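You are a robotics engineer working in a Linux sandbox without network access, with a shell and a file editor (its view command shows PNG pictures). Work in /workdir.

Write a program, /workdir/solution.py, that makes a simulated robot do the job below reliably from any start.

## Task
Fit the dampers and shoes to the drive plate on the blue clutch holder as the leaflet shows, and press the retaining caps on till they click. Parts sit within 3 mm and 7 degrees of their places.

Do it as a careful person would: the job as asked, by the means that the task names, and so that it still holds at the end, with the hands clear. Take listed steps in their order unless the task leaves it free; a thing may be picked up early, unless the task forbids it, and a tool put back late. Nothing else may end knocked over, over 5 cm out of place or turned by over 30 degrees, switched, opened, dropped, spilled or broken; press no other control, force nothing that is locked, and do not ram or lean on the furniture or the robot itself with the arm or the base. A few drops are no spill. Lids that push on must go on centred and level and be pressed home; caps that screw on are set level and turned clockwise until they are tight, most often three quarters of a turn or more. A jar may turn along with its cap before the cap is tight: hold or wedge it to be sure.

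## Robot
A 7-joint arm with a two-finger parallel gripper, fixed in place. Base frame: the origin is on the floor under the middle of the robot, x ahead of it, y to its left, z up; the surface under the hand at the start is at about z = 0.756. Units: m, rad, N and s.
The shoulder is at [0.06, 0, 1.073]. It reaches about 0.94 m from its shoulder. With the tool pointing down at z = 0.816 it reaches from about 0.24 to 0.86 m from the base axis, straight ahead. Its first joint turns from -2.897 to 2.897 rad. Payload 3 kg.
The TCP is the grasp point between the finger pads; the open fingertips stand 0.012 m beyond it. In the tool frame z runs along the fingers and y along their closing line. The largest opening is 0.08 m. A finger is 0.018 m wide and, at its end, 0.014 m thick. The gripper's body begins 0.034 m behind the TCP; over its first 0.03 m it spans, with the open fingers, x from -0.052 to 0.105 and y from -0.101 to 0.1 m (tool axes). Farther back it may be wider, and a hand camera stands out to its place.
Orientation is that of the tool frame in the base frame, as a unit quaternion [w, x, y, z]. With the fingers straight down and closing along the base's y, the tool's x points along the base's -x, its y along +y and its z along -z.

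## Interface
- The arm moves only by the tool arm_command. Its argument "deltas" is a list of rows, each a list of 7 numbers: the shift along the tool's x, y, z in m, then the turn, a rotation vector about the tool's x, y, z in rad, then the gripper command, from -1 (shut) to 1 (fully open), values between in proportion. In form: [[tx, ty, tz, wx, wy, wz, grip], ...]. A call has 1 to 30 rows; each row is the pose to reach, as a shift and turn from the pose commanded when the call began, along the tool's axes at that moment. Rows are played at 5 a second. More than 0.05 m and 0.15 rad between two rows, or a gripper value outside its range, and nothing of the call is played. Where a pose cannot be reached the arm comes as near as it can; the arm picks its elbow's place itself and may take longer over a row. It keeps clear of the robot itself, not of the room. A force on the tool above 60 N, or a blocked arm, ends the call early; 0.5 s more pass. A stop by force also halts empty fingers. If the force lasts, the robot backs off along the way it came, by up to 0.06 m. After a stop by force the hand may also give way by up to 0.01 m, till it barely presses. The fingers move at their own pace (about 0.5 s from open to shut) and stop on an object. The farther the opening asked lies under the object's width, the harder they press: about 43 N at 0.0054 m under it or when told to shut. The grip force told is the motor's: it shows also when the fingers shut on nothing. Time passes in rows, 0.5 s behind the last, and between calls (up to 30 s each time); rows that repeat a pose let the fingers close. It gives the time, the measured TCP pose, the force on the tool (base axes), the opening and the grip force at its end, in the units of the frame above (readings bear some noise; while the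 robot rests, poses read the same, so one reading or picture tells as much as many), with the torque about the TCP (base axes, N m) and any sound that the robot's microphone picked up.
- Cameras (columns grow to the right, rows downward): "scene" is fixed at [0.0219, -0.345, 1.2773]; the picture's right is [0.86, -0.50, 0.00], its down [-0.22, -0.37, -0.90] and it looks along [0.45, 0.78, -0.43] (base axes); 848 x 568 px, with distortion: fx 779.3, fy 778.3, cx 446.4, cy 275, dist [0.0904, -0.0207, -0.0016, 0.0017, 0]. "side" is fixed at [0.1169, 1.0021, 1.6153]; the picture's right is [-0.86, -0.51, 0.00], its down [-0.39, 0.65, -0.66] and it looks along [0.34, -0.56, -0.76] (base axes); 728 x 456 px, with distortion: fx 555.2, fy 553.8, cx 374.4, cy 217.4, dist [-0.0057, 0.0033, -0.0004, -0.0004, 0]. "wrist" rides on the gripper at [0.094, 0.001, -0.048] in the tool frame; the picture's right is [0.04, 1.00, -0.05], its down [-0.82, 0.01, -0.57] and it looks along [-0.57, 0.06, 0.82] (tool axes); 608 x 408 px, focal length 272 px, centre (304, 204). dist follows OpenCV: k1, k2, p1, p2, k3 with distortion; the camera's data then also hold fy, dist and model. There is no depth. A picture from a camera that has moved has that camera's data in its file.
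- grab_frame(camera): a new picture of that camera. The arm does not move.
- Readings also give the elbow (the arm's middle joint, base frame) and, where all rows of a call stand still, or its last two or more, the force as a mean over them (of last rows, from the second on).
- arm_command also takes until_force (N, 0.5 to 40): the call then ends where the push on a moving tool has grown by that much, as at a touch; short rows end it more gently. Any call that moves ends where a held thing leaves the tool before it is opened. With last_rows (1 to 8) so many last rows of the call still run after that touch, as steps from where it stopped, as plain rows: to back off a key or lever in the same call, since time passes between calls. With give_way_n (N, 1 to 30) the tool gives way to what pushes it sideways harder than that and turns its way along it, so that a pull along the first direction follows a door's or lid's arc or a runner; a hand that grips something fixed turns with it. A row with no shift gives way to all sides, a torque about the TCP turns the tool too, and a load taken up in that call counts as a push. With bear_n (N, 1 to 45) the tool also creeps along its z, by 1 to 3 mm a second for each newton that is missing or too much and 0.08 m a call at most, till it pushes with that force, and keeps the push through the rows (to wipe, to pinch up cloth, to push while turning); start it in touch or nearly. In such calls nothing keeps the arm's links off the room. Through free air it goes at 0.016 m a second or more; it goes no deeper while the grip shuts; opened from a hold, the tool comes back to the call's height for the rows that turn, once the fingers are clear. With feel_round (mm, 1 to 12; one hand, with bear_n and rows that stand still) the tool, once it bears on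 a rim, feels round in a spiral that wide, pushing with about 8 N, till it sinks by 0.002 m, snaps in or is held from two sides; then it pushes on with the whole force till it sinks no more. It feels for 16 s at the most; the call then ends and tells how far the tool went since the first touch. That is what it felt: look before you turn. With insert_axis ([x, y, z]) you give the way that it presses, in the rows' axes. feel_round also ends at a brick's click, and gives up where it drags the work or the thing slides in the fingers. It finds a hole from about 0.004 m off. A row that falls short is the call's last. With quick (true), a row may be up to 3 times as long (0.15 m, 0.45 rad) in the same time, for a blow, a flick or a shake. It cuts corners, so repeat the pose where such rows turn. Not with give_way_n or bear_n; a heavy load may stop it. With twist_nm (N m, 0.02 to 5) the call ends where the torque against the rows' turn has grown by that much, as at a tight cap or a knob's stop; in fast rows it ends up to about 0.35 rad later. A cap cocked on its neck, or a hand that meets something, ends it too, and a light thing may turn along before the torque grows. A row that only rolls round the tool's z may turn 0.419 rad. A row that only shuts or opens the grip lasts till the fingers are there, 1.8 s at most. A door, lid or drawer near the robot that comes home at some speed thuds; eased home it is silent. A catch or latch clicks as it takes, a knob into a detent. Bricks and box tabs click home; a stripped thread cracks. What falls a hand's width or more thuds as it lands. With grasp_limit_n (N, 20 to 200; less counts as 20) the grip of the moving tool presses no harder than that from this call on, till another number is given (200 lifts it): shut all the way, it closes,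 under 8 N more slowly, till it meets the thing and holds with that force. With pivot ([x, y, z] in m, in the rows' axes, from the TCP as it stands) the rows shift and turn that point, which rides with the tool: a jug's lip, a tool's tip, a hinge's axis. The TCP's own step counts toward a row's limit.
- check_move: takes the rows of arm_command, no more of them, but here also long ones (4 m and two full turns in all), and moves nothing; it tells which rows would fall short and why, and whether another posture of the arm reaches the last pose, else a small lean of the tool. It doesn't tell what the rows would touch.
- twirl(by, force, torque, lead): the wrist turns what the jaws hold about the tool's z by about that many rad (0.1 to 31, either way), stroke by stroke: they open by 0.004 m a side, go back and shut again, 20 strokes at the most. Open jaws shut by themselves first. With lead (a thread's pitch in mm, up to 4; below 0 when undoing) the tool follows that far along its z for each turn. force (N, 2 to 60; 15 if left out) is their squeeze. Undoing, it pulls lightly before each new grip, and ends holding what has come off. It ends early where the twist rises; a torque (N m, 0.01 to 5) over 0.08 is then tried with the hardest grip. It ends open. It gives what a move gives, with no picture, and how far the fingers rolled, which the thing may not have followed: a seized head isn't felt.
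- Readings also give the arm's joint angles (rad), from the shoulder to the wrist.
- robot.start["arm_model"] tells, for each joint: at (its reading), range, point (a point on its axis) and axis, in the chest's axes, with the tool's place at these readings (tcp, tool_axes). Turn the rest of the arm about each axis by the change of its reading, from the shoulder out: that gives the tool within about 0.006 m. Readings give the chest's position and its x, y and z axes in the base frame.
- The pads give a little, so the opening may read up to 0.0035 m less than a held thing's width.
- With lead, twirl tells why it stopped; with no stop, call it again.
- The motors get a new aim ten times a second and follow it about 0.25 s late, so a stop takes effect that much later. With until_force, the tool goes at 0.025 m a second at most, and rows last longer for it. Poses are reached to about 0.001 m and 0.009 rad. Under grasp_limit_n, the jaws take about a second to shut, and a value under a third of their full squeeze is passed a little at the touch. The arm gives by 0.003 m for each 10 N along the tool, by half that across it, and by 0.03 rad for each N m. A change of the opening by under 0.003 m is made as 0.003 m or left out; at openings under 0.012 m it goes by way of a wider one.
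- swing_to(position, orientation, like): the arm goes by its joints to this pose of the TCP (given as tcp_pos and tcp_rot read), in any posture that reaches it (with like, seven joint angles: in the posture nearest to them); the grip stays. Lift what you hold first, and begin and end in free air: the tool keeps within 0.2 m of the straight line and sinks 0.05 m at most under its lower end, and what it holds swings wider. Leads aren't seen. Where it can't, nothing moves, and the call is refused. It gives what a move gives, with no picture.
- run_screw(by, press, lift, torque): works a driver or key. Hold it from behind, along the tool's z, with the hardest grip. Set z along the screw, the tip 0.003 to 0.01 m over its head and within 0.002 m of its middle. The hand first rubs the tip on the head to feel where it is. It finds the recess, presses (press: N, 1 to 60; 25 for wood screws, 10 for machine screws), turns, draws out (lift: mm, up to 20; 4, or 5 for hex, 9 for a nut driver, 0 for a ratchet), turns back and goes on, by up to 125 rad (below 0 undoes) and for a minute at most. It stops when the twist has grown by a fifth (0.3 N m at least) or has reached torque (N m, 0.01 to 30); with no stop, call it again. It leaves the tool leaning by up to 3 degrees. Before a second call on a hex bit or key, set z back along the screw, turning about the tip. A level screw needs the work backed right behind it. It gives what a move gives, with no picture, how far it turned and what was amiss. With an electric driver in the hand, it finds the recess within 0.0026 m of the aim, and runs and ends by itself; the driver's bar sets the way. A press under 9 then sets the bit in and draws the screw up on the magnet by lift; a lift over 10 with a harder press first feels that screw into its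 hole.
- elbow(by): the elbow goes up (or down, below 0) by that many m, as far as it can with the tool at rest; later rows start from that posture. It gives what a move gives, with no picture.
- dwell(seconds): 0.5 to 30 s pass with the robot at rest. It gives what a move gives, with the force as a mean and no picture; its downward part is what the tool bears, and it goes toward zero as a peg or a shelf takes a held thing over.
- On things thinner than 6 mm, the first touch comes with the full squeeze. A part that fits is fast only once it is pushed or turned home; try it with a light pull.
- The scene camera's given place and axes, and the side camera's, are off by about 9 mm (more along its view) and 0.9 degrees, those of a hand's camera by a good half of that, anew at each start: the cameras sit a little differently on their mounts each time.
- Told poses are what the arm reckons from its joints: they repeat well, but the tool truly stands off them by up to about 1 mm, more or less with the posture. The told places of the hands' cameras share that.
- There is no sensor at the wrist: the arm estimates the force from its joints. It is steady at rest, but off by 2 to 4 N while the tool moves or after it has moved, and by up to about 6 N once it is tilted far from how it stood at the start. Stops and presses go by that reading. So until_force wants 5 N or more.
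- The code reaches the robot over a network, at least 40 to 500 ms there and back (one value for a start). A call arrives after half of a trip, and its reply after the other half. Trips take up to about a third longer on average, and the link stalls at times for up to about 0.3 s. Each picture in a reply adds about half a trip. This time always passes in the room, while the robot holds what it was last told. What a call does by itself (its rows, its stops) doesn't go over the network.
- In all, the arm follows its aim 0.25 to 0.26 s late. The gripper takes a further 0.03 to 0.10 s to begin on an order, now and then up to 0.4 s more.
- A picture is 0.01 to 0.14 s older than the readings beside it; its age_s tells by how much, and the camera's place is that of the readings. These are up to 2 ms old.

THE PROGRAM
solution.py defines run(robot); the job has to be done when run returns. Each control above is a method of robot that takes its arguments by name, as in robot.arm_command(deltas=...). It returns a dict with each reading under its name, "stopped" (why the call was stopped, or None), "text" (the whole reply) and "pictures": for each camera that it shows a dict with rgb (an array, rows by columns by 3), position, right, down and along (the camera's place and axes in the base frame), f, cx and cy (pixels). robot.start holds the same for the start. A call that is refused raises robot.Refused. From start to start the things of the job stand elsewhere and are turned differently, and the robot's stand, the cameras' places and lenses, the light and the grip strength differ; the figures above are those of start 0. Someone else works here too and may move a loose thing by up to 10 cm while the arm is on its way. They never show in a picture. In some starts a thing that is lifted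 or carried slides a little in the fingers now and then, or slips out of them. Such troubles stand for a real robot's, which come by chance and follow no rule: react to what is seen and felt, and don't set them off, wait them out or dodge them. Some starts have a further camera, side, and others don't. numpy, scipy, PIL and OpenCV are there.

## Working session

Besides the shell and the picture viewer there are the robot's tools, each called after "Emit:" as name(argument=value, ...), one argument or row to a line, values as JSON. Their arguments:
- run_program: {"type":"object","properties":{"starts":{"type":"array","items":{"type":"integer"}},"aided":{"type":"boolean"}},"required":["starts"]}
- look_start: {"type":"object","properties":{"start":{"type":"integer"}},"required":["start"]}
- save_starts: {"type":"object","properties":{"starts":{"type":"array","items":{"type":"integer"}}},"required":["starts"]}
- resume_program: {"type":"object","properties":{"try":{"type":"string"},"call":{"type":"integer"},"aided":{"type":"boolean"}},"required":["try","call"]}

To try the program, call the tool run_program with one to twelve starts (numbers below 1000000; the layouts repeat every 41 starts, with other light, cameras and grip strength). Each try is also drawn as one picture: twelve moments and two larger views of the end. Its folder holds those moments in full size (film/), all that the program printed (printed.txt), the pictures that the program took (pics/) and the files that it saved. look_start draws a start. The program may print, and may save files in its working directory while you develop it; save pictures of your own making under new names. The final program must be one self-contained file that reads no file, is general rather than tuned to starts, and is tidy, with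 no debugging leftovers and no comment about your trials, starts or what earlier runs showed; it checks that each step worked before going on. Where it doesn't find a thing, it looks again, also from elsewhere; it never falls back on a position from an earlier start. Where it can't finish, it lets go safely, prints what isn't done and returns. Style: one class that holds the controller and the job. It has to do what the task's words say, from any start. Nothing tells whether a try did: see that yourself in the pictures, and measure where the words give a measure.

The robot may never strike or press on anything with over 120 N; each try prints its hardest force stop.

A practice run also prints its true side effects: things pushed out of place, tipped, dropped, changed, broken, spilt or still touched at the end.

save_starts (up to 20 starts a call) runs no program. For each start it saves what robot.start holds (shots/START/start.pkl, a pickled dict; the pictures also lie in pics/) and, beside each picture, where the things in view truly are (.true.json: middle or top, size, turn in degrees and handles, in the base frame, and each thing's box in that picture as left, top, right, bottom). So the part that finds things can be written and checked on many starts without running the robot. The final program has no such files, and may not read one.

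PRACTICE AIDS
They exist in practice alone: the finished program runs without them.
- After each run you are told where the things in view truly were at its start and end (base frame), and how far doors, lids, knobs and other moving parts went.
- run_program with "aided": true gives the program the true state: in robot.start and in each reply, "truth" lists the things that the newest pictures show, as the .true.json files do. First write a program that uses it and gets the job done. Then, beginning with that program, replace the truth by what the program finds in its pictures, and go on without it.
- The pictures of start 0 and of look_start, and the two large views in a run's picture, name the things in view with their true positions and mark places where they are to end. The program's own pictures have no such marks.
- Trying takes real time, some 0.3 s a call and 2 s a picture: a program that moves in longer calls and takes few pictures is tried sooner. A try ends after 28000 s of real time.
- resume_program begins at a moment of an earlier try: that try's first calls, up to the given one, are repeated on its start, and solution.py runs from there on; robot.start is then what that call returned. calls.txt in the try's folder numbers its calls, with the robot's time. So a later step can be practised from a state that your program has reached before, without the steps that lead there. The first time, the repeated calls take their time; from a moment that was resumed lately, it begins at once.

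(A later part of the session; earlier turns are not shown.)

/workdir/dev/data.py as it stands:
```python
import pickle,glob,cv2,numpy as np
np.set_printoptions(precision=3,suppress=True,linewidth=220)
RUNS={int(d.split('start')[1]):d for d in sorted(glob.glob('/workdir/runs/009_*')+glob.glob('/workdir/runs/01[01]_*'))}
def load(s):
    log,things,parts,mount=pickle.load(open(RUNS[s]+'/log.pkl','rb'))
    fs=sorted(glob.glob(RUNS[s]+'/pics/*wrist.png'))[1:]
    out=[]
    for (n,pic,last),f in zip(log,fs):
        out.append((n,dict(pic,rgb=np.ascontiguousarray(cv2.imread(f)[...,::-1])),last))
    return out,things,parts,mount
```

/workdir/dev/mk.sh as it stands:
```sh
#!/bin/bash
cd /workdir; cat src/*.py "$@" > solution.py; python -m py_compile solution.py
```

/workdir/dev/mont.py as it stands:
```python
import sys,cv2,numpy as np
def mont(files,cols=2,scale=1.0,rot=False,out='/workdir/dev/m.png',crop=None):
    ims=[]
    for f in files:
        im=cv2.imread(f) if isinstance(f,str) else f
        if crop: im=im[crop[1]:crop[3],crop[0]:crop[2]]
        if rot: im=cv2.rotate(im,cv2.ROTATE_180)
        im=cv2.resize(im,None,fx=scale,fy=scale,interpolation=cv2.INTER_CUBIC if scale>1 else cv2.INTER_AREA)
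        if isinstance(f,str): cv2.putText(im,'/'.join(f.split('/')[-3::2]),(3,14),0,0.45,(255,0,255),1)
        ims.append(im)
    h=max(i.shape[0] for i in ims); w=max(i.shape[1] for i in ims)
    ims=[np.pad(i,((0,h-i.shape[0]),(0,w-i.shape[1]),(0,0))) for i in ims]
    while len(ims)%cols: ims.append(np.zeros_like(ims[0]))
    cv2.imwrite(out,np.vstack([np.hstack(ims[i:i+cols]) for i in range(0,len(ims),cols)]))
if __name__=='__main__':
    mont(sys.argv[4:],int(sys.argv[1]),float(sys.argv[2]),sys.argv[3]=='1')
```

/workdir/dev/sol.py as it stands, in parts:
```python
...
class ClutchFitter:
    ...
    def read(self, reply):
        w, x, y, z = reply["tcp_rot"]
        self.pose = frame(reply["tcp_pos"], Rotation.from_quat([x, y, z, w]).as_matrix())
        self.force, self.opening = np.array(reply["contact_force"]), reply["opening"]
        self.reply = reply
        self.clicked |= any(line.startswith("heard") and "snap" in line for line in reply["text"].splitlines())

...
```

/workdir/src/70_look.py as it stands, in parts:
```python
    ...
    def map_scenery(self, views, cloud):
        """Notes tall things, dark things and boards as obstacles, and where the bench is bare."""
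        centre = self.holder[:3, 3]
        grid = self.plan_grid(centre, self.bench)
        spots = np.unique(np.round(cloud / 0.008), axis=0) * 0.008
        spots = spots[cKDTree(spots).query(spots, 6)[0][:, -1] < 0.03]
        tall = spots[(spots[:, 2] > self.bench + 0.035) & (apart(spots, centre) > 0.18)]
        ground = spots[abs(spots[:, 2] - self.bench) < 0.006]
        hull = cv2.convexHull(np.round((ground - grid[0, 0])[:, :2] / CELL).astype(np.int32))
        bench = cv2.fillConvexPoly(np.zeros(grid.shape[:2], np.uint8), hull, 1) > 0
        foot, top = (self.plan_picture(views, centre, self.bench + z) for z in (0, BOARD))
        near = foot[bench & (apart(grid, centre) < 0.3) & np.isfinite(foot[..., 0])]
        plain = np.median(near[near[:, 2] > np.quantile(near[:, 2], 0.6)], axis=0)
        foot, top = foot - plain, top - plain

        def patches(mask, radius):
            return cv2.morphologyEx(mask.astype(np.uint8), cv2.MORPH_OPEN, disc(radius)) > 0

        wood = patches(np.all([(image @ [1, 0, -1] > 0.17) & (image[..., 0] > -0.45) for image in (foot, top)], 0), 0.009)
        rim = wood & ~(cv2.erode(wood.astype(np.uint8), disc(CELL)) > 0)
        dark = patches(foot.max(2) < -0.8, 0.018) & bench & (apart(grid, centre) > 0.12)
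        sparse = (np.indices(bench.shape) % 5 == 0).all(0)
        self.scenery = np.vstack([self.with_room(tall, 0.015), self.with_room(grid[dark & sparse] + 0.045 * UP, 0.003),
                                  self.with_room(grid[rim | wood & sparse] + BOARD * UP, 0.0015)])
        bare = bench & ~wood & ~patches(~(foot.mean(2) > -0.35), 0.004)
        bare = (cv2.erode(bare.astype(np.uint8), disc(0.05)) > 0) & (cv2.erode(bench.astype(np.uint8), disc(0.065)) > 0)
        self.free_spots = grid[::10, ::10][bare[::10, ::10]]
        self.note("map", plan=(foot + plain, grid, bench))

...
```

```bash
cd /workdir && cat src/80_plan.py src/90_job.py
```

```text
    # ------------------------------------------------------------------ room and reach
    # Obstacles are points (x, y, z, the room to leave round them).

    @staticmethod
    def with_room(points, room):
        return np.c_[points, np.full(len(points), room)]

    @staticmethod
    def surface(shape):
        return np.vstack([arc(radius, z, np.array([x, y, 0]), count=13)[:-1]
                          for x, y, bottom, top, radius in shape.solids for z in (bottom, top)])

    def obstacles(self, room=0.0):
        groups = [self.scenery]
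        parts = [(part.kind, part.pose) for part in self.loose]
        parts += [(kind, self.holder @ self.seat(kind, station)) for kind, station in self.fitted]
        groups += [self.with_room(apply(pose, self.surface(self.part_shape(kind))), 0.002) for kind, pose in parts]
        if self.holder is not None:
            rings = [(PLATE.radius + 2, z) for z in (8, 22, PLATE.top - 2)]
            points = np.vstack([lathe(rings) * self.scale * MM, self.surface(self.holder_shape())])
            groups.append(self.with_room(apply(self.holder, points), 0.0025))
        return np.vstack(groups) + [0, 0, 0, room]

    @staticmethod
    def wrist(pose):
        """About where the wrist is when the elbow is up."""
        behind = pose[:3, 3] - 0.207 * pose[:3, 2]
        forearm = heading(azimuth(behind)) - 0.3 * UP
        across = forearm - pose[:3, 2] * (forearm @ pose[:3, 2])
        return behind - 0.088 * across / norm(across)

    def within_reach(self, pose):
        return norm(self.wrist(pose) - SHOULDER) < WRIST_REACH and WRIST_TURN[0] < self.station_of_arm(pose)[3] < WRIST_TURN[1]

    def hand_boxes(self, pose, width):
        """The hand, with the way its fingers close, as boxes (least corner, greatest corner) in the tool frame."""
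        half, (x, y, z) = width / 2 / MM, self.mount[:3, 3] / MM
        wrist = apply(inv(pose), self.wrist(pose)) / MM
        return np.array([[(-9, -half - 14.5, -6), (9, half + 14.5, 12)],
                         [(-10, -half - 22, -14), (10, half + 22, -6)],
                         [(-11, -half - 28, -34), (11, half + 28, -14)],
                         [(-24, -102, -47), (24, 102, -34)],
                         [(-52, -104, -130), (36, 104, -47)],
                         [(30, y - 25, -115), (x + 15, y + 25, z + 1)],
                         [(-55, -55, -290), (55, 55, -130)],
                         [wrist - 55, wrist + 55]]) * MM

    def crowding(self, pose, width, obstacles):
        """0 with twice the room asked for, 1 with just that room, 4 and more in touch."""
        boxes = self.hand_boxes(pose, width)
        local = apply(inv(pose), obstacles[:, :3])
        near = ((local > boxes[:, 0].min(0) - 0.04) & (local < boxes[:, 1].max(0) + 2 * obstacles[:, 3:])).all(1)
        local = local[near, None]
        gaps = np.maximum(boxes[:, 0] - local, local - boxes[:, 1]).max(2) / obstacles[near, 3:]
        above = (boxes * pose[2, :3]).min(1).sum(1) + pose[2, 3] - self.bench
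        gaps = np.minimum(gaps.min(0, initial=2), np.r_[2, above[1:] / 0.0015])
        return ((2 - gaps) ** 2).sum()

    def choose(self, options, obstacles, limit=14):
        """The option with the least cost and crowding that the arm can get to."""
        rated = []
        for option in sorted(options, key=lambda option: option.cost):
            if len(rated) >= 12 and option.cost > rated[11][0]:
                break
            if self.within_reach(option.pose):
                rated.append((option.cost + self.crowding(option.pose, option.width, obstacles), option))
                rated.sort(key=lambda entry: entry[0])
        for total, option in rated[:25]:
            if total < limit and self.can_travel(option.pose):
                option.total = total
                return option
        raise RuntimeError("there is no room or reach for the hand")

    @staticmethod
    def station_of_arm(pose):
        """Bearing, distance and height from the shoulder, and the hand's angles from that bearing."""
        place, (yaw, pitch, roll), middle = pose[:3, 3], hand_angles(pose), np.mean(WRIST_TURN)
        return np.array([azimuth(place), apart(place), place[2], wrap(yaw - azimuth(place) - middle) + middle, pitch, roll])

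    def routes(self, goal):
        """Ways round the shoulder to a pose: direct first, then ever higher and drawn in."""
        start, end = self.station_of_arm(self.aim), self.station_of_arm(goal)
        for height, inward in ((0, 0), (0.115, 0), (0.115, 0.06), (0.16, 0.12), (0.3, 0.12)):
            vias = [np.r_[key[0], max(key[1] - inward, min(key[1], 0.36)), max(key[2], self.bench + height), key[3:]]
                    for key in (start, end)]
            way = [self.aim]
            for a, b in zip([start, *vias], [*vias, end]):
                count = int(np.ceil(max(norm((b - a)[:3] * [a[1], 1, 1]) / 0.03, abs(b - a)[[0, 3, 4, 5]].sum() / 0.11)))
                for bearing, distance, z, yaw, pitch, roll in np.linspace(a, b, count + 1)[1:]:
                    place = [*(SHOULDER + distance * heading(bearing))[:2], z]
                    pose = frame(place, hand(bearing + yaw, pitch, roll))
                    excess = max(0, norm(self.wrist(pose) - SHOULDER) - WRIST_REACH)
                    way += self.line(way[-1], shifted(pose, -excess * heading(bearing)), 0.04)
            yield way[1:] + self.line(way[-1], goal)

    def route(self, goal):
        obstacles, rated = self.obstacles(room=0.003), []
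        if self.held is not None:
            obstacles = np.vstack([obstacles, obstacles + [0, 0, 0.012, 0]])
        for way in self.routes(goal):
            crowding = [self.crowding(pose, self.width, obstacles) for pose in [self.aim, *way]]
            excess = max(crowding) - max(crowding[0], crowding[-1])
            places = np.array([pose[:3, 3] for pose in way])
            midway = np.minimum(apart(places, self.aim[:3, 3]), apart(places, goal[:3, 3])) > 0.04
            if (places[midway, 2] > self.bench + 0.11).all():
                if excess < 0.2:
                    return way
                rated.append((excess, way))
        return min(rated, key=lambda entry: entry[0])[1]

    def can_travel(self, goal):
        way = self.route(goal)
        text = self.robot.check_move(deltas=self.rows(way[::-(len(way) // 28 + 1)][::-1]))["text"]
        self.note("check", text=text)
        return "short" not in text and "not" not in text

    def travel(self, goal):
        self.follow(self.route(goal))

    # ------------------------------------------------------------------ grasps

    def small_grasps(self, part):
        """Grasps across a damper or cap; one that is not upright is taken so that pitching the hand stands it up."""
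        axis, centre = part.pose[:3, 2], part.pose[:3, 3]
        foot = apply(part.pose, self.part_shape(part.kind).edges[0][0])[:, 2].min()
        level = abs(axis[2]) > 0.95
        yaws = np.radians(np.arange(0, 360, 7.5)) if level else np.arctan2(axis[1], axis[0]) + np.array([0, np.pi])
        for yaw, degrees in itertools.product(yaws, (0, -15, -23, -29, 15, 30, 42, 50)):
            pitch = np.radians(degrees)
            rotation = hand(yaw, pitch)
            left = abs(self.righting_pitch(part.kind, rotation.T @ axis)[1])
            if degrees:
                rise = centre[2] - foot - 0.0015
                x = max(0.009 - rise / 2 / abs(np.sin(pitch)), 0)
                holds = [(-np.sign(pitch) * x, FINGERTIP - (rise - (0.009 - x) * abs(np.sin(pitch))) / np.cos(pitch))]
            else:
                holds = [(x, FINGERTIP + 0.0025 - centre[2] + foot) for x in (0, -0.0055, 0.0055)]
            for (x, z), gap in itertools.product(holds, (0.009, 0.005)):
                ready = level and left < 0.1 and x == 0 and degrees == 0
                cost = 3 * (not ready) + 8 * max(left - 1.55 * (left > 1.5), 0.15) - 1.2 + 0.3 * (gap < 0.009)
                yield Record(pose=frame(centre - rotation @ [x, 0, z], rotation), ready=ready, away=UP, gap=gap,
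                             width=2 * RADIUS[part.kind] * self.scale * MM + gap,
                             cost=cost + 0.15 * abs(wrap(yaw - azimuth(centre))) + 0.3 * abs(pitch))

    @staticmethod
    def righting_pitch(kind, axis):
        """The hand's pitch that best stands up an axis held in it, and the lean that is left."""
        needed = wrap(np.arctan2(axis[0], -axis[2]) - 0.18, np.pi if kind == "damper" else 2 * np.pi) + 0.18
        pitch = np.clip(needed, -0.5, 0.87)
        return pitch, needed - pitch

    def shoe_grasps(self, part):
        """Shallow grasps across a shoe's arc, which let the inner finger pass the hub."""
        size = self.scale * MM
        inner, outer = np.sqrt((SHOE.inner * size) ** 2 - 0.009 ** 2), SHOE.lining * size
        top = HEIGHT["shoe"] / 2 * size * UP - polar(*SHOE.middle) * size
        seats = [self.holder @ self.seat("shoe", station) for station in self.open_stations("shoe")]
        pitches = np.radians([0, 10, -10, 20, -20, 30, -30, 40, 48])
        for angle, flipped, pitch, roll in itertools.product((42, 26, 34, 50, 60, 70), (0, 1), pitches, (0, 0.12, -0.12)):
            rotation = hand(np.radians(angle + 90 + 180 * flipped), pitch, roll)
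            tips = top + polar((inner + outer) / 2, angle) - 0.0065 * UP
            hold = frame(tips - FINGERTIP * rotation[:, 2], rotation)
            ready = abs(pitch) < 0.4 and any(self.within_reach(seat @ hold) for seat in seats)
            cost = ((angle - 42) / 30) ** 2 + 0.7 * flipped + 2 * abs(pitch) + 10 * abs(roll) + 2 * (not ready)
            yield Record(pose=part.pose @ hold, ready=ready, away=part.pose[:3, 2], gap=0.012,
                         width=outer - inner + 0.012, cost=cost)

    # ------------------------------------------------------------------ handling parts

    def open_stations(self, kind):
        return [station for station in range(3) if (kind, station) not in self.fitted]

    def next_part(self, kind):
        """Takes a loose part off the list and measures it; surveys the bench anew if the list fails."""
        for surveyed in (False, True):
            if surveyed:
                self.list_parts(self.survey(self.holder[:3, 3]))
            for guess in sorted((part for part in self.loose if part.kind == kind), key=lambda part: -part.score):
                try:
                    part = self.examine(guess)
                finally:
                    self.loose = [other for other in self.loose if other is not guess]
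                if part is not None:
                    return part
        raise RuntimeError(f"no loose {kind} is to be seen")

    def pick(self, part):
        shape, obstacles = self.part_shape(part.kind), self.obstacles()
        foot = apply(part.pose, self.surface(shape))[:, 2].min()
        options = self.shoe_grasps(part) if part.kind == "shoe" else self.small_grasps(part)
        grasp = self.choose(options, obstacles[obstacles[:, 2] > foot + 0.004])
        self.note("grasp", grasp.cost, grasp.total, np.degrees(self.station_of_arm(grasp.pose)[3:]), grasp.ready)
        self.width = grasp.width
        self.travel(shifted(grasp.pose, 0.03 * grasp.away))
        view = self.snap()
        seen = self.fit([view], shape, part.pose, [0.002, 0.002, 0, 0, 0, 0, 0], FINE)
        self.note("hover", seen.score, (seen.pose[:3, 3] - part.pose[:3, 3]) / MM, shown=(view, shape, seen.pose))
        if seen.score < 0.4:
            raise RuntimeError(f"the {part.kind} is no longer where it was")
        grip = inv(grasp.pose) @ part.pose
        goal = (seen.pose @ inv(grip))[:3, 3]
        for short in (0.005, 0):
            if not self.lower(goal + short * grasp.away - self.pose[:3, 3], 7):
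                if (self.pose[:3, 3] - goal) @ grasp.away > 0.003:
                    self.remember_block(part)
                    raise RuntimeError(f"something is in the way to the {part.kind}")
                self.move(shifted(self.aim, 0.001 * UP))
                break
        self.grip(0, 20 if part.kind == "damper" else 200)
        self.note("grip", self.opening / MM, (grasp.width - grasp.gap) / MM, (self.pose[:3, 3] - goal) / MM)
        if abs(self.opening - (grasp.width - grasp.gap)) > 0.0045:
            self.grip(grasp.width)
            self.loose.append(part)
            raise RuntimeError(f"the fingers missed the {part.kind}")
        self.held = Record(kind=part.kind, grip=inv(self.pose) @ seen.pose, ready=grasp.ready, opening=self.opening)
        self.move(shifted(self.aim, 0.012 * grasp.away), 0.004, 0)
        self.move(shifted(self.aim, 0.025 * UP), 0.012)

    def remember_block(self, part):
        tips = box([0], (-self.width / 2 - 0.007, self.width / 2 + 0.007), [FINGERTIP])
        self.scenery = np.vstack([self.scenery, self.with_room(apply(self.pose, tips), 0.003)])
        self.loose.append(part)

    def holding(self):
        if self.held is not None and self.opening < self.held.opening - 0.005:
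            self.held = None
        return self.held is not None

    def measure_held(self, view):
        """Finds how the part sits between the fingers; one that sits badly is no longer ready to be fitted."""
        if not self.holding():
            raise RuntimeError("the part slipped out of the fingers")
        held, axes = self.held, view.tool[:3, :3]
        shape = self.part_shape(held.kind)
        if held.kind == "shoe":
            starts = [self.slide([view], shape, view.tool @ frame(rotation=turn([0, pitch, 0])) @ held.grip, (4, 1, 4), axes)
                      for pitch in (-0.2, -0.1, 0, 0.1, 0.2)] + [view.tool @ held.grip]
            spread = [0.002, 0.002, 0.002, 0.05, 0.05, 0.05, 0]
        else:
            starts = [self.slide([view], shape, view.tool @ frame(held.grip[2, 3] * UP, DOWNWARD), (0, 0, 6), axes)]
            spread = [0.00005, 0.0005, 0.002, 0, 0, 0, 0]
        result = max((self.fit([view], shape, start, spread, FINE) for start in starts), key=lambda result: result.score)
        self.note("held", result.score, (inv(view.tool) @ result.pose)[:3, 3] / MM, held.grip[:3, 3] / MM, np.degrees(rotvec(inv(view.tool) @ result.pose @ inv(held.grip))) * (held.kind == "shoe"), shown=(view, shape, result.pose))
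        if result.score > 0.35:
            held.grip = inv(view.tool) @ result.pose
        else:
            held.ready = False

    def release(self, by):
        """Opens the fingers a little and draws them up past the part."""
        self.held = None
        self.grip(self.opening + by)
        self.move(shifted(self.aim, 0.02 * UP), 0.004, 0)

    def set_down(self):
        """Puts the held part on bare bench, as upright as the hand's pitch allows, to take it anew."""
        held, options = self.held, []
        points = apply(held.grip, self.surface(self.part_shape(held.kind)))
        lowest = np.vstack([points, box((-0.009, 0.009), [0], [FINGERTIP])])
        best = self.righting_pitch(held.kind, held.grip[:3, 2])[0]
        for spot, side, eased in itertools.product(self.free_spots, np.arange(-1.8, 3.5, 0.45), (0, 0.1)):
            rotation = hand(azimuth(spot) + side, best - np.clip(best, -eased, eased))
            place = spot - rotation @ held.grip[:3, 3]
            place[2] = self.bench - (lowest @ rotation[2]).min() + 0.001
            cost = 2 * apart(spot, self.pose[:3, 3]) + 20 * max(abs(apart(spot) - 0.57) - 0.13, 0) + 0.2 * abs(side)
            if apart(spot, self.holder[:3, 3]) > 0.14:
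                options.append(Record(pose=frame(place, rotation), cost=cost + 20 * eased, width=self.opening + 0.03))
        chosen = self.choose(options, self.obstacles(room=0.003))
        self.note("set down", chosen.cost, chosen.total, chosen.pose[:3, 3], np.degrees(self.station_of_arm(chosen.pose)[3:]))
        self.travel(shifted(chosen.pose, 0.035 * UP))
        if not self.lower(-0.035 * UP, 6):
            self.move(shifted(self.aim, 0.001 * UP))
        place = apply(self.pose, held.grip[:3, 3])
        self.loose.append(Record(kind=held.kind, pose=frame([*place[:2], self.bench + 0.007], self.pose @ held.grip), score=1))
        self.release(0.007)

    def plan_fitting(self):
        """The open station and the tool's pose at which the held part is seated there."""
        held, options = self.held, []
        solids = self.holder_shape(self.fitted).solids
        for station in self.open_stations(held.kind):
            seat = self.seat(held.kind, station)
            others = solids[apart(solids[:, :3], seat[:3, 3]) > 0.012]
            for spin in [0] if held.kind == "shoe" else np.radians(np.arange(0, 360, 15)):
                local = seat @ frame(rotation=turn(spin * UP)) @ inv(held.grip)
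                hidden = self.hidden(arc(0.005, 0, seat[:3, 3]), apply(local, self.mount[:3, 3]), others).mean()
                pose = self.holder @ local
                options.append(Record(pose=shifted(pose, 0.03 * UP * (held.kind == "shoe")), station=station,
                                      seat=local @ held.grip, width=self.opening + 0.008,
                                      cost=0.3 * abs(self.station_of_arm(pose)[3]) + hidden * (held.kind != "shoe")))
        obstacles = self.obstacles()
        return self.choose(options, obstacles[obstacles[:, 2] > (self.holder @ seat)[2, 3]])

    def fit_held(self):
        """Carries the held part to the holder and slides it down its pin."""
        kind = self.held.kind
        self.measure_held(self.snap())
        plan = self.plan_fitting()
        pin = PEG if kind == "damper" else PIVOT
        stroke = (pin.top + HEIGHT[kind] / 2) * self.scale * MM - plan.seat[2, 3]

        def goal(height):
            seat = self.holder @ plan.seat
            return shifted(seat @ inv(self.held.grip), height * UP)

        def sight():
            view = self.snap()
            self.measure_held(view)
            if not self.track_holder(self.past_held(view)):
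                self.find_holder(self.holder[:3, 3])
                raise RuntimeError("the holder had been moved")
            if not self.held.ready:
                raise RuntimeError(f"the {kind} sits badly between the fingers")

        self.travel(goal(0.042))
        sight()
        self.move(goal(stroke + 0.006), 0.01)
        for offset in [0 * UP, 0 * UP, *polar(0.0008, np.arange(0, 720, 144))]:
            sight()
            self.move(frame(self.aim[:3, 3], goal(0)))
            for height in (0.004, 0.0025, 0.0015):
                self.move(shifted(self.aim, goal(stroke + height)[:3, 3] + offset - self.pose[:3, 3]))
            self.note("aligned", (self.pose[:3, 3] - goal(stroke)[:3, 3]) / MM)
            for _ in range(3):
                before = self.pose[2, 3]
                free = self.lower((goal(0)[2, 3] - self.pose[2, 3]) * UP, 7, 0.002)
                self.note("lowered", free, (self.pose[:3, 3] - goal(0)[:3, 3]) / MM, stroke / MM, self.force)
                if free or before - self.pose[2, 3] < 0.0005:
                    break
            if self.pose[2, 3] < goal(stroke - 0.004)[2, 3]:
                break
            self.move(shifted(self.aim, (goal(stroke + 0.006)[2, 3] - self.aim[2, 3]) * UP), 0.004)
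        else:
            self.held.ready = False
            raise RuntimeError(f"the {kind} does not go onto its pin")
        if kind == "cap":
            self.press(48, until_click=True)
        self.release(0.003 if kind == "shoe" else 0.008)
        self.fitted.append((kind, plan.station))
        self.make_sure(kind, plan.station)

    def press(self, force, until_click=False):
        """Bears down in steps, yielding to side forces, and eases off again."""
        start, idle = self.aim, self.force
        for _ in range(int(force / 3) + 4):
            if until_click and self.clicked or self.force[2] > force:
                break
            side = (self.force - idle) * [1, 1, 0]
            if not self.play([shifted(self.aim, 0.0001 * side - 0.0016 * UP)] * 2):
                break
        self.note("pressed", self.clicked, self.force, (self.pose[:3, 3] - start[:3, 3]) / MM, (self.aim[:3, 3] - start[:3, 3]) / MM)
        self.move(frame([*start[:2, 3], self.pose[2, 3]], start), 0.004)

    def height_over_seat(self, kind, station):
        """How far a part on its pin stands above its seat; None if it is not on the pin."""
        shape, seat = self.part_shape(kind), self.seat(kind, station)
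        self.width = 0.08
        for side in (0, 1.0, -1.0):
            place = apply(self.holder, seat[:3, 3] * [0.5, 0.5, 1])
            view = self.look_at(place, azimuth(place) + side, 0.135, 0.65)
            if not self.track_holder(view):
                self.find_holder(self.holder[:3, 3])
                continue
            start = self.slide([view], shape, shifted(self.holder @ seat, 0.008 * UP), (0, 0, 9))
            result = self.fit([view], shape, start, [0.0001, 0.0001, 0.002, 0, 0, 0.01, 0], FINE)
            self.note("seated", kind, result.score, (result.pose[:3, 3] - (self.holder @ seat)[:3, 3]) / MM, shown=(view, shape, result.pose))
            if result.score > 0.4:
                return result.pose[2, 3] - (self.holder @ seat)[2, 3]
        return None

    def make_sure(self, kind, station):
        """Checks that a part is home, and pushes it down with the fingertips if it is not."""
        for _ in range(3):
            height = self.height_over_seat(kind, station)
            if height is None:
                self.fitted.remove((kind, station))
                raise RuntimeError(f"the {kind} did not stay on its pin")
            if height < 0.0015 and (self.clicked or kind != "cap"):
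                return
            self.tamp(kind, station, height)

    def tamp(self, kind, station, height):
        pin = self.seat("cap" if kind == "shoe" else kind, station)[:3, 3]
        top = self.seat(kind, station)[2, 3] + HEIGHT[kind] / 2 * self.scale * MM
        place = apply(self.holder, [*pin[:2], top + FINGERTIP])
        width = 0.012 if kind == "shoe" else 0
        options = [Record(pose=frame(place, hand(azimuth(place) + side)), cost=abs(side) / 3, width=width)
                   for side in np.arange(-1.5, 1.6, 0.25)]
        obstacles = self.obstacles()
        obstacles = obstacles[(apart(obstacles[:, :3], place) > 0.009) & (obstacles[:, 2] > place[2] - FINGERTIP + 0.001)]
        pose = self.choose(options, obstacles).pose
        self.grip(width)
        self.travel(shifted(pose, (height + 0.025) * UP))
        self.lower(-(height + 0.025) * UP, 6)
        self.press(50 if kind == "cap" else 15, until_click=kind == "cap")
        self.move(shifted(self.aim, 0.025 * UP), 0.01)

    def rise(self):
        self.move(shifted(self.aim, max(0.0, self.bench + 0.115 - self.aim[2, 3]) * UP), 0.015)

    def run(self):
        self.take_stock()
        for kind in KINDS:
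            for _ in range(14):
                if not self.open_stations(kind):
                    break
                try:
                    self.clicked = False
                    if not self.holding():
                        self.pick(self.next_part(kind))
                    if self.held.ready:
                        self.fit_held()
                    else:
                        self.set_down()
                except (RuntimeError, self.robot.Refused) as setback:
                    print(f"Trying again: {setback}.")
                    self.note("SETBACK", setback)
                    self.rise()
            if self.open_stations(kind):
                break
        self.rise()
        print("fitted", len(self.fitted))
```

```bash
cd /workdir && cat dev/dbg.py dev/h.py
```

```text
class Dbg(ClutchFitter):
    lines = []; tiles = []; checks = set()

    def note(self, name, *values, shown=None, plan=None, text=None):
        np.set_printoptions(precision=3, suppress=True, linewidth=200)
        if text is not None:
            self.lines.append('   chk ' + text.replace('\n', ' ')[:200]) if text[:25] not in self.checks or 'short' in text else None
            self.checks.add(text[:25]); return
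        f = lambda v: '%.2f' % v if isinstance(v, float) else str(np.round(v, 3 if abs(v).max() < 1 and v[-1] > .7 else 1)) if isinstance(v, np.ndarray) else str(v)
        self.lines.append('%d %s ' % (self.reply['time_s'], name) + ' '.join(map(f, values)))
        open('notes.txt', 'w').write('\n'.join(self.lines) + '\n')
        u8 = lambda rgb: np.ascontiguousarray((255 * (np.nan_to_num(rgb).clip(0, 255) / 255) ** .7).astype(np.uint8)[..., ::-1])
        if shown:
            v, shape, pose = shown; size = 200
            al = self.project(v, apply(pose, np.vstack([e for e, _ in shape.edges]))); lo, hi = al.min(0) - 12, al.max(0) + 12
            k = size / max(hi - lo); mid = (lo + hi) / 2; M = np.array([[-k, 0, size / 2 + k * mid[0]], [0, -k, size / 2 + k * mid[1]]])
            im = cv2.warpAffine(u8(v.rgb), M, (size, size), flags=cv2.INTER_CUBIC); P, n = self.visible_edges(v, shape, pose)
            if len(P):
                for p in (self.project(v, apply(pose, P)) @ M[:, :2].T + M[:, 2])[::1 if k > 2 else 3]: cv2.circle(im, tuple(np.round(p).astype(int).tolist()), 0, (0, 0, 255), -1)
            cv2.putText(im, self.lines[-1][:24], (2, 12), 0, .42, (255, 0, 255)); self.tiles.append(im)
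        if plan: self.plan = plan

    def dump(self):
        t = self.tiles + [np.zeros((200, 200, 3), np.uint8)] * (-len(self.tiles) % 9)
        if t: cv2.imwrite('tiles.png', np.vstack([np.hstack(t[i:i + 9]) for i in range(0, len(t), 9)]))
        if hasattr(self, 'plan'):
            img, grid, bench = self.plan; im = np.nan_to_num(np.exp(img) - 10).clip(0, 255).astype(np.uint8)[..., ::-1].copy(); im[~bench] //= 2
            px = lambda p: tuple(np.round((p[:2] - grid[0, 0, :2]) / CELL).astype(int).tolist())
            for p in self.scenery: cv2.circle(im, px(p), 1 if p[3] > .01 else 0, (0, 0, 255) if p[3] > .01 else (255, 0, 0) if p[3] < .002 else (0, 255, 255))
            for p in self.free_spots: cv2.circle(im, px(p), 2, (0, 160, 0))
            cv2.imwrite('plan.png', im[::-1])


def run(robot):
    c = Dbg(robot)
    try:
        c.run()
    finally:
        c.dump()
import sys,glob,time,types; sys.path.insert(0,'/workdir/dev')
from data import *
from mont import mont
code=''.join(open(f).read() for f in sorted(glob.glob('/workdir/src/*.py')))
open('/workdir/dev/sol.py','w').write(code)
import sol; from sol import *
def make(s,cal=True):
    L,things,parts,mount=load(s)
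    c=object.__new__(ClutchFitter); c.mount=mount; c.fix=np.eye(4); c.calibrated=False; c.opening=0.08; c.bench=0.756; c.scale=1.0
    V={}
    for n,p,l in L: V.setdefault(n,[]).append(c.make_view(p))
    if cal:
        f=f'/workdir/dev/cache/{s}.pkl'
        try: c.fix,c.bench,c.cloud=pickle.load(open(f,'rb'))
        except FileNotFoundError:
            c.cloud=c.calibrate(V['find']+V['survey']+V['cal']); pickle.dump((c.fix,c.bench,c.cloud),open(f,'wb'))
        c.calibrated=True; V={}
        for n,p,l in L: V.setdefault(n,[]).append(c.make_view(p))
    return c,V,things,parts
def u8(rgb,g=1.0): return np.ascontiguousarray((255*(np.nan_to_num(rgb).clip(0,255)/255)**g).astype(np.uint8)[...,::-1])
def draw(c,v,shape,pose,k=4,pad=12,size=None):
    P,n=c.visible_edges(v,shape,pose); al=c.project(v,apply(pose,np.vstack([e for e,_ in shape.edges])))
    lo=(al.min(0)-pad); hi=(al.max(0)+pad); mid=(lo+hi)/2
    if size: k=size/max(hi-lo)
    else: size=int(max(hi-lo)*k)
    M=np.array([[k,0,size/2-k*mid[0]],[0,k,size/2-k*mid[1]]])
    im=cv2.warpAffine(u8(v.rgb,0.7),M,(size,size),flags=cv2.INTER_CUBIC)
    if len(P):
      for p in c.project(v,apply(pose,P))@M[:,:2].T+M[:,2]: cv2.circle(im,tuple(np.round(p*16).astype(int).tolist()),10,(0,0,255),-1,cv2.LINE_AA,4)
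    return np.ascontiguousarray(im[::-1,::-1])
def label(im,t): cv2.putText(im,t,(3,13),0,0.45,(255,0,255),1); return im
NAME={'rubber damper':'damper','retaining cap':'cap','clutch shoe':'shoe'}
```

```bash
cd /workdir && cat > solution.py <<'EOF'
import numpy as np
def run(robot):
    for d in ([[0,0,0.1,0,0,0,1]], [[-0.2,0,0.1,0,0,0,1],[-0.45,0,0.2,0,0,0,1],[-0.6,0,0.2,0,0,0,1]], [[0,0,0,0,0,1.5,1],[0,0,0,0,0,3.0,1]], [[0,0,0,0,0,-1.5,1],[0,0,0,0,0,-3.0,1]], [[0,0,0.1,0,1.3,0,1]], [[0,0,0.1,0,-1.3,0,1]],[[0.3,0,0.1,0,0,0,1]]):
        r=robot.check_move(deltas=d)
        print({k:(v if k not in('truth','pictures') else '..') for k,v in r.items()})
EOF
```

```text
(no output)
```

Emit:
run_program(
  starts=[0],
  aided=true,
)

```text
start 0: the program ran to its end; ended at 1 s after 7 calls; force stops 0; side effects: none; picture: runs/013_start0/film.png
truly, at the start (base frame, m): clutch holder middle [0.424, 0.302, 0.788], turned -172.0 degrees; rubber damper middle [0.434, 0.124, 0.773], turned 129.0 degrees; clutch shoe middle [0.34, 0.517, 0.774], turned -133.0 degrees; rubber damper middle [0.403, 0.172, 0.773], turned -38.0 degrees; clutch shoe middle [0.428, 0.512, 0.774], turned -25.0 degrees; rubber damper middle [0.477, 0.105, 0.773], turned 145.0 degrees; clutch shoe middle [0.548, 0.45, 0.764], turned -46.0 degrees; retaining cap middle [0.511, 0.096, 0.772], turned 33.0 degrees; retaining cap middle [0.557, 0.128, 0.772], turned -115.0 degrees; retaining cap middle [0.592, 0.127, 0.762], turned -138.0 degrees; damper board middle [0.483, 0.151, 0.762], turned -77.0 degrees; broken clip middle [0.603, 0.35, 0.758], turned -93.0 degrees
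truly, at the end (base frame, m): clutch holder middle [0.424, 0.302, 0.788], turned -172.0 degrees; rubber damper middle [0.434, 0.124, 0.773], turned 129.0 degrees; clutch shoe middle [0.34, 0.517, 0.774], turned -133.0 degrees; rubber damper middle [0.403, 0.172, 0.773], turned -38.0 degrees; clutch shoe middle [0.428, 0.512, 0.774], turned -25.0 degrees; rubber damper middle [0.477, 0.105, 0.773], turned 145.0 degrees; clutch shoe middle [0.548, 0.45, 0.764], turned -46.0 degrees; retaining cap middle [0.511, 0.096, 0.772], turned 33.0 degrees; retaining cap middle [0.557, 0.128, 0.772], turned -115.0 degrees; retaining cap middle [0.592, 0.127, 0.762], turned -138.0 degrees; damper board middle [0.483, 0.151, 0.762], turned -77.0 degrees; broken clip middle [0.603, 0.35, 0.758], turned -93.0 degrees
{'stopped': None, 'text': 'every row is in reach', 'every row is in reach': '', 'truth': '..', 'pictures': '..'}
{'stopped': None, 'text': 'would fall short: row 2, 3 (row 2: the arm is stretched; short by 0.033 m and 0.0 rad; no clear posture reaches the last pose from here)', 'would fall short': 'row 2, 3 (row 2: the arm is stretched; short by 0.033 m and 0.0 rad; no clear posture reaches the last pose from here)', 'truth': '..', 'pictures': '..'}
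{'stopped': None, 'text': 'would fall short: row 2 (row 2: joint 2, 7 at its end (1 is at the shoulder); short by 0.001 m and 0.244 rad; another posture of the arm reaches the last pose)', 'would fall short': 'row 2 (row 2: joint 2, 7 at its end (1 is at the shoulder); short by 0.001 m and 0.244 rad; another posture of the arm reaches the last pose)', 'truth': '..', 'pictures': '..'}
{'stopped': None, 'text': 'every row is in reach', 'every row is in reach': '', 'truth': '..', 'pictures': '..'}
{'stopped': None, 'text': 'every row is in reach', 'every row is in reach': '', 'truth': '..', 'pictures': '..'}
{'stopped': None, 'text': "would fall short: row 1 (row 1: the arm would meet the robot's body; short by 0.026 m and 0.349 rad; another posture of the arm reaches the last pose)", 'would fall short': "row 1 (row 1: the arm would meet the robot's body; short by 0.026 m and 0.349 rad; another posture of the arm reaches the last pose)", 'truth': '..', 'pictures': '..'}
{'stopped': None, 'text': 'would fall short: row 1 (row 1: joint 2, 4 at its end (1 is at the shoulder); short by 0.095 m and 0.0 rad; no clear posture reaches the last pose from here; it does with the tool turned by [-0.367, 0.367, 0.0] rad about the base axes)', 'would fall short': 'row 1 (row 1: joint 2, 4 at its end (1 is at the shoulder); short by 0.095 m and 0.0 rad; no clear posture reaches the last pose from here; it does with the tool turned by [-0.367, 0.367, 0.0] rad about the base axes)', 'truth': '..', 'pictures': '..'}
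```

```bash
cd /workdir && python - <<'EOF'
import re
p='src/80_plan.py'; s=open(p).read()
s=s.replace('''return "short" not in text and "not" not in text''','''return "fall short" not in text''')
open(p,'w').write(s)
p='src/70_look.py'; s=open(p).read()
s=s.replace("(image @ [1, 0, -1] > 0.17)","(image @ [1, 0, -1] > 0.08)")
open(p,'w').write(s)
EOF
dev/mk.sh dev/dbg.py
```

```text
(no output)
```

Emit:
run_program(
  starts=[0,4],
  aided=true,
)

```text
start 0: the program ran to its end; ended at 122 s after 103 calls; force stops 0; side effects: cl damper2 is still touched; picture: runs/014_start0/film.png
truly, at the start (base frame, m): clutch holder middle [0.424, 0.302, 0.788], turned -172.0 degrees; rubber damper middle [0.434, 0.124, 0.773], turned 129.0 degrees; clutch shoe middle [0.34, 0.517, 0.774], turned -133.0 degrees; rubber damper middle [0.403, 0.172, 0.773], turned -38.0 degrees; clutch shoe middle [0.428, 0.512, 0.774], turned -25.0 degrees; rubber damper middle [0.477, 0.105, 0.773], turned 145.0 degrees; clutch shoe middle [0.548, 0.45, 0.764], turned -46.0 degrees; retaining cap middle [0.511, 0.096, 0.772], turned 33.0 degrees; retaining cap middle [0.557, 0.128, 0.772], turned -115.0 degrees; retaining cap middle [0.592, 0.127, 0.762], turned -138.0 degrees; damper board middle [0.483, 0.151, 0.762], turned -77.0 degrees; broken clip middle [0.603, 0.35, 0.758], turned -93.0 degrees
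truly, at the end (base frame, m): clutch holder middle [0.424, 0.302, 0.788], turned -172.0 degrees; rubber damper middle [0.434, 0.124, 0.773], turned 129.0 degrees; clutch shoe middle [0.34, 0.517, 0.774], turned -133.0 degrees; rubber damper middle [0.403, 0.172, 0.773], turned -38.0 degrees; clutch shoe middle [0.428, 0.512, 0.774], turned -25.0 degrees; rubber damper middle [0.477, 0.104, 0.863], turned 145.0 degrees; clutch shoe middle [0.548, 0.45, 0.764], turned -46.0 degrees; retaining cap middle [0.511, 0.096, 0.772], turned 33.0 degrees; retaining cap middle [0.557, 0.128, 0.772], turned -115.0 degrees; retaining cap middle [0.592, 0.127, 0.762], turned -138.0 degrees; damper board middle [0.483, 0.151, 0.762], turned -77.0 degrees; broken clip middle [0.603, 0.35, 0.758], turned -93.0 degrees; rag middle [0.768, -0.026, 0.775], its own corners [[0.76, -0.017, 0.766], [0.797, -0.035, 0.757], [0.92, 0.023, 0.758], [0.688, 0.038, 0.762]], 45% lying open; hand file middle [0.815, 0.245, 0.761], turned -42.0 degrees; shoe board middle [0.416, 0.51, 0.762], turned -84.0 degrees; steel tray middle [0.836, 0.327, 0.779], turned -74.0 degrees
Trying again: there is no room or reach for the hand.
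Trying again: there is no room or reach for the hand.
Trying again: there is no room or reach for the hand.
Trying again: there is no room or reach for the hand.
Trying again: there is no room or reach for the hand.
Trying again: there is no room or reach for the hand.
Trying again: there is no room or reach for the hand.
Trying again: there is no room or reach for the hand.
Trying again: there is no room or reach for the hand.
Trying again: there is no room or reach for the hand.
Trying again: there is no room or reach for the hand.
Trying again: there is no room or reach for the hand.
Trying again: there is no room or reach for the hand.
Trying again: there is no room or reach for the hand.
fitted 0

start 4: the program ran to its end; ended at 121 s after 94 calls; force stops 0; side effects: cl damper0 is still touched; picture: runs/014_start4/film.png
truly, at the start (base frame, m): clutch holder middle [0.246, 0.446, 0.788], turned 179.0 degrees; rubber damper middle [0.418, 0.395, 0.761], turned 85.0 degrees; clutch shoe middle [0.219, 0.708, 0.773], turned 133.0 degrees; rubber damper middle [0.37, 0.222, 0.771], turned -101.0 degrees; clutch shoe middle [0.14, 0.626, 0.773], turned -62.0 degrees; rubber damper middle [0.391, 0.272, 0.771], turned 179.0 degrees; clutch shoe middle [0.231, 0.64, 0.773], turned 41.0 degrees; retaining cap middle [0.282, 0.337, 0.76], turned 11.0 degrees; retaining cap middle [0.335, 0.264, 0.77], turned -72.0 degrees; retaining cap middle [0.389, 0.35, 0.77], turned 40.0 degrees; damper board middle [0.369, 0.293, 0.76], turned -49.0 degrees; broken clip middle [0.472, 0.511, 0.756], turned -11.0 degrees; shoe board middle [0.141, 0.65, 0.76], turned -59.0 degrees
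truly, at the end (base frame, m): clutch holder middle [0.246, 0.446, 0.788], turned 179.0 degrees; rubber damper middle [0.419, 0.395, 0.861], turned 85.0 degrees; clutch shoe middle [0.219, 0.708, 0.773], turned 133.0 degrees; rubber damper middle [0.37, 0.222, 0.771], turned -101.0 degrees; clutch shoe middle [0.14, 0.626, 0.773], turned -62.0 degrees; rubber damper middle [0.391, 0.272, 0.771], turned 179.0 degrees; clutch shoe middle [0.231, 0.64, 0.773], turned 41.0 degrees; retaining cap middle [0.282, 0.337, 0.76], turned 11.0 degrees; retaining cap middle [0.335, 0.264, 0.77], turned -72.0 degrees; retaining cap middle [0.389, 0.35, 0.77], turned 40.0 degrees; damper board middle [0.369, 0.293, 0.76], turned -49.0 degrees; broken clip middle [0.472, 0.511, 0.756], turned -11.0 degrees; hand file middle [0.625, 0.578, 0.759], turned -17.0 degrees; rag middle [0.7, 0.31, 0.773], its own corners [[0.689, 0.316, 0.764], [0.73, 0.314, 0.755], [0.817, 0.42, 0.756], [0.6, 0.334, 0.76]], 45% lying open; steel tray middle [0.61, 0.658, 0.776], turned -48.0 degrees; snap ring middle [0.589, 0.683, 0.794], turned -4.0 degrees
Trying again: there is no room or reach for the hand.
Trying again: there is no room or reach for the hand.
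Trying again: there is no room or reach for the hand.
Trying again: there is no room or reach for the hand.
Trying again: there is no room or reach for the hand.
Trying again: there is no room or reach for the hand.
Trying again: there is no room or reach for the hand.
Trying again: there is no room or reach for the hand.
Trying again: there is no room or reach for the hand.
Trying again: there is no room or reach for the hand.
Trying again: there is no room or reach for the hand.
Trying again: there is no room or reach for the hand.
Trying again: there is no room or reach for the hand.
Trying again: there is no room or reach for the hand.
fitted 0
```

```bash
cd /workdir; cat runs/014_start0/notes.txt | head -60; ls runs/014_start0
```

```text
   chk every row is in reach
60 holder 0.78 0.98
60 map 
60 list shoe 0.69 0.82 [0.431 0.512 0.774] 1.32
60 list shoe 0.67 0.74 [0.34  0.513 0.773] 0.18
60 list shoe 0.66 0.77 [0.551 0.45  0.763] 1.37
60 list shoe 0.47 0.59 [0.612 0.614 0.777] 24.26
60 list shoe 0.37 0.49 [0.581 0.738 0.772] 18.28
60 list shoe 0.32 0.25 [0.35  0.09  0.756] 7.62
60 list shoe 0.31 0.44 [0.585 0.093 0.753] 24.98
60 list cap 0.6133006 0.71 [0.592 0.127 0.761] 0.00
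60 list cap 0.512786 0.60 [0.557 0.128 0.773] 0.00
60 list cap 0.5122073 0.62 [0.511 0.095 0.773] 0.00
60 list cap 0.2921051 0.63 [0.511 0.095 0.772] 0.00
60 list damper 1.1462574 0.78 [0.477 0.104 0.774] 0.00
60 list damper 0.9563632 0.75 [0.434 0.124 0.772] 0.00
60 list damper 0.9518113 0.72 [0.403 0.171 0.773] 0.00
60 list damper 0.83409643 0.10 [0.181 0.196 0.771] 0.00
60 list damper 0.72842264 0.10 [0.18  0.197 0.767] 0.00
60 list damper 0.7199516 0.09 [0.655 0.461 0.762] 0.00
60 list damper 0.6884093 0.10 [0.658 0.465 0.758] 0.00
60 list damper 0.61633825 0.05 [0.195 0.168 0.764] 0.00
60 list damper 0.6139326 0.07 [0.152 0.199 0.777] 0.00
   chk would fall short: row 16, 17, 18, 19 (row 16: joint 7 at its end (1 is at the shoulder); short by 0.003 m and 1.396 rad; another posture of the arm reaches the last pose)
   chk would fall short: row 16, 17, 18 (row 16: joint 7 at its end (1 is at the shoulder); short by 0.002 m and 1.292 rad; another posture of the arm reaches the last pose)
   chk would fall short: row 17, 18, 19 (row 17: joint 7 at its end (1 is at the shoulder); short by 0.002 m and 1.187 rad; another posture of the arm reaches the last pose)
   chk would fall short: row 16, 17, 18, 19 (row 16: joint 7 at its end (1 is at the shoulder); short by 0.002 m and 1.274 rad; another posture of the arm reaches the last pose)
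   chk would fall short: row 16, 17 (row 16: joint 7 at its end (1 is at the shoulder); short by 0.005 m and 1.414 rad; another posture of the arm reaches the last pose)
   chk would fall short: row 17, 18, 19 (row 17: joint 7 at its end (1 is at the shoulder); short by 0.003 m and 1.239 rad; another posture of the arm reaches the last pose)
   chk would fall short: row 16, 17, 18 (row 16: joint 7 at its end (1 is at the shoulder); short by 0.002 m and 1.344 rad; another posture of the arm reaches the last pose)
   chk would fall short: row 16, 17, 18, 19 (row 16: joint 7 at its end (1 is at the shoulder); short by 0.002 m and 1.326 rad; another posture of the arm reaches the last pose)
   chk would fall short: row 17, 18, 19, 20 (row 17: joint 7 at its end (1 is at the shoulder); short by 0.002 m and 1.222 rad; another posture of the arm reaches the last pose)
   chk would fall short: row 16, 17 (row 16: joint 7 at its end (1 is at the shoulder); short by 0.003 m and 1.379 rad; another posture of the arm reaches the last pose)
   chk would fall short: row 17, 18 (row 17: joint 7 at its end (1 is at the shoulder); short by 0.003 m and 1.257 rad; another posture of the arm reaches the last pose)
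   chk would fall short: row 17, 18, 19 (row 17: joint 7 at its end (1 is at the shoulder); short by 0.002 m and 1.239 rad; another posture of the arm reaches the last pose)
   chk would fall short: row 16, 17, 18 (row 16: joint 7 at its end (1 is at the shoulder); short by 0.003 m and 1.361 rad; another posture of the arm reaches the last pose)
87 examine damper 0.91 [0.477 0.104 0.773] 0.00
87 grasp 0.00 0.00 [1. 0. 0.] True
90 hover 0.85 [ 0.2  0.2 -0. ]
96 grip 11.10 12.60 [ 0.442 -0.126  0.774]
99 held 0.74 [ 0.  -0.1  9.1] [0.4 0.2 8.9] [ 0.  0. -0.]
99 SETBACK there is no room or reach for the hand
101 held 0.76 [ 0.  -0.1  9.1] [ 0.  -0.1  9.1] [-0.  0. -0.]
101 SETBACK there is no room or reach for the hand
102 held 0.77 [ 0.  -0.   9.1] [ 0.  -0.1  9.1] [-0.  0.  0.]
102 SETBACK there is no room or reach for the hand
104 held 0.76 [ 0.  -0.1  9.1] [ 0.  -0.   9.1] [-0. -0. -0.]
104 SETBACK there is no room or reach for the hand
105 held 0.76 [ 0.  -0.1  9.1] [ 0.  -0.1  9.1] [-0.  0.  0.]
105 SETBACK there is no room or reach for the hand
107 held 0.76 [ 0.  -0.1  9.1] [ 0.  -0.1  9.1] [ 0. -0.  0.]
107 SETBACK there is no room or reach for the hand
108 held 0.76 [ 0.  -0.1  9.1] [ 0.  -0.1  9.1] [-0.  0.  0.]
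108 SETBACK there is no room or reach for the hand
110 held 0.76 [ 0.  -0.1  9.1] [ 0.  -0.1  9.1] [ 0. -0.  0.]
110 SETBACK there is no room or reach for the hand
111 held 0.77 [ 0.  -0.1  9.1] [ 0.  -0.1  9.1] [0. 0. 0.]
111 SETBACK there is no room or reach for the hand
113 held 0.75 [ 0.  -0.1  9.1] [ 0.  -0.1  9.1] [-0. -0. -0.]
113 SETBACK there is no room or reach for the hand
calls.txt
film
film.png
notes.txt
pics
plan.png
printed.txt
solution.py
tiles.png
```

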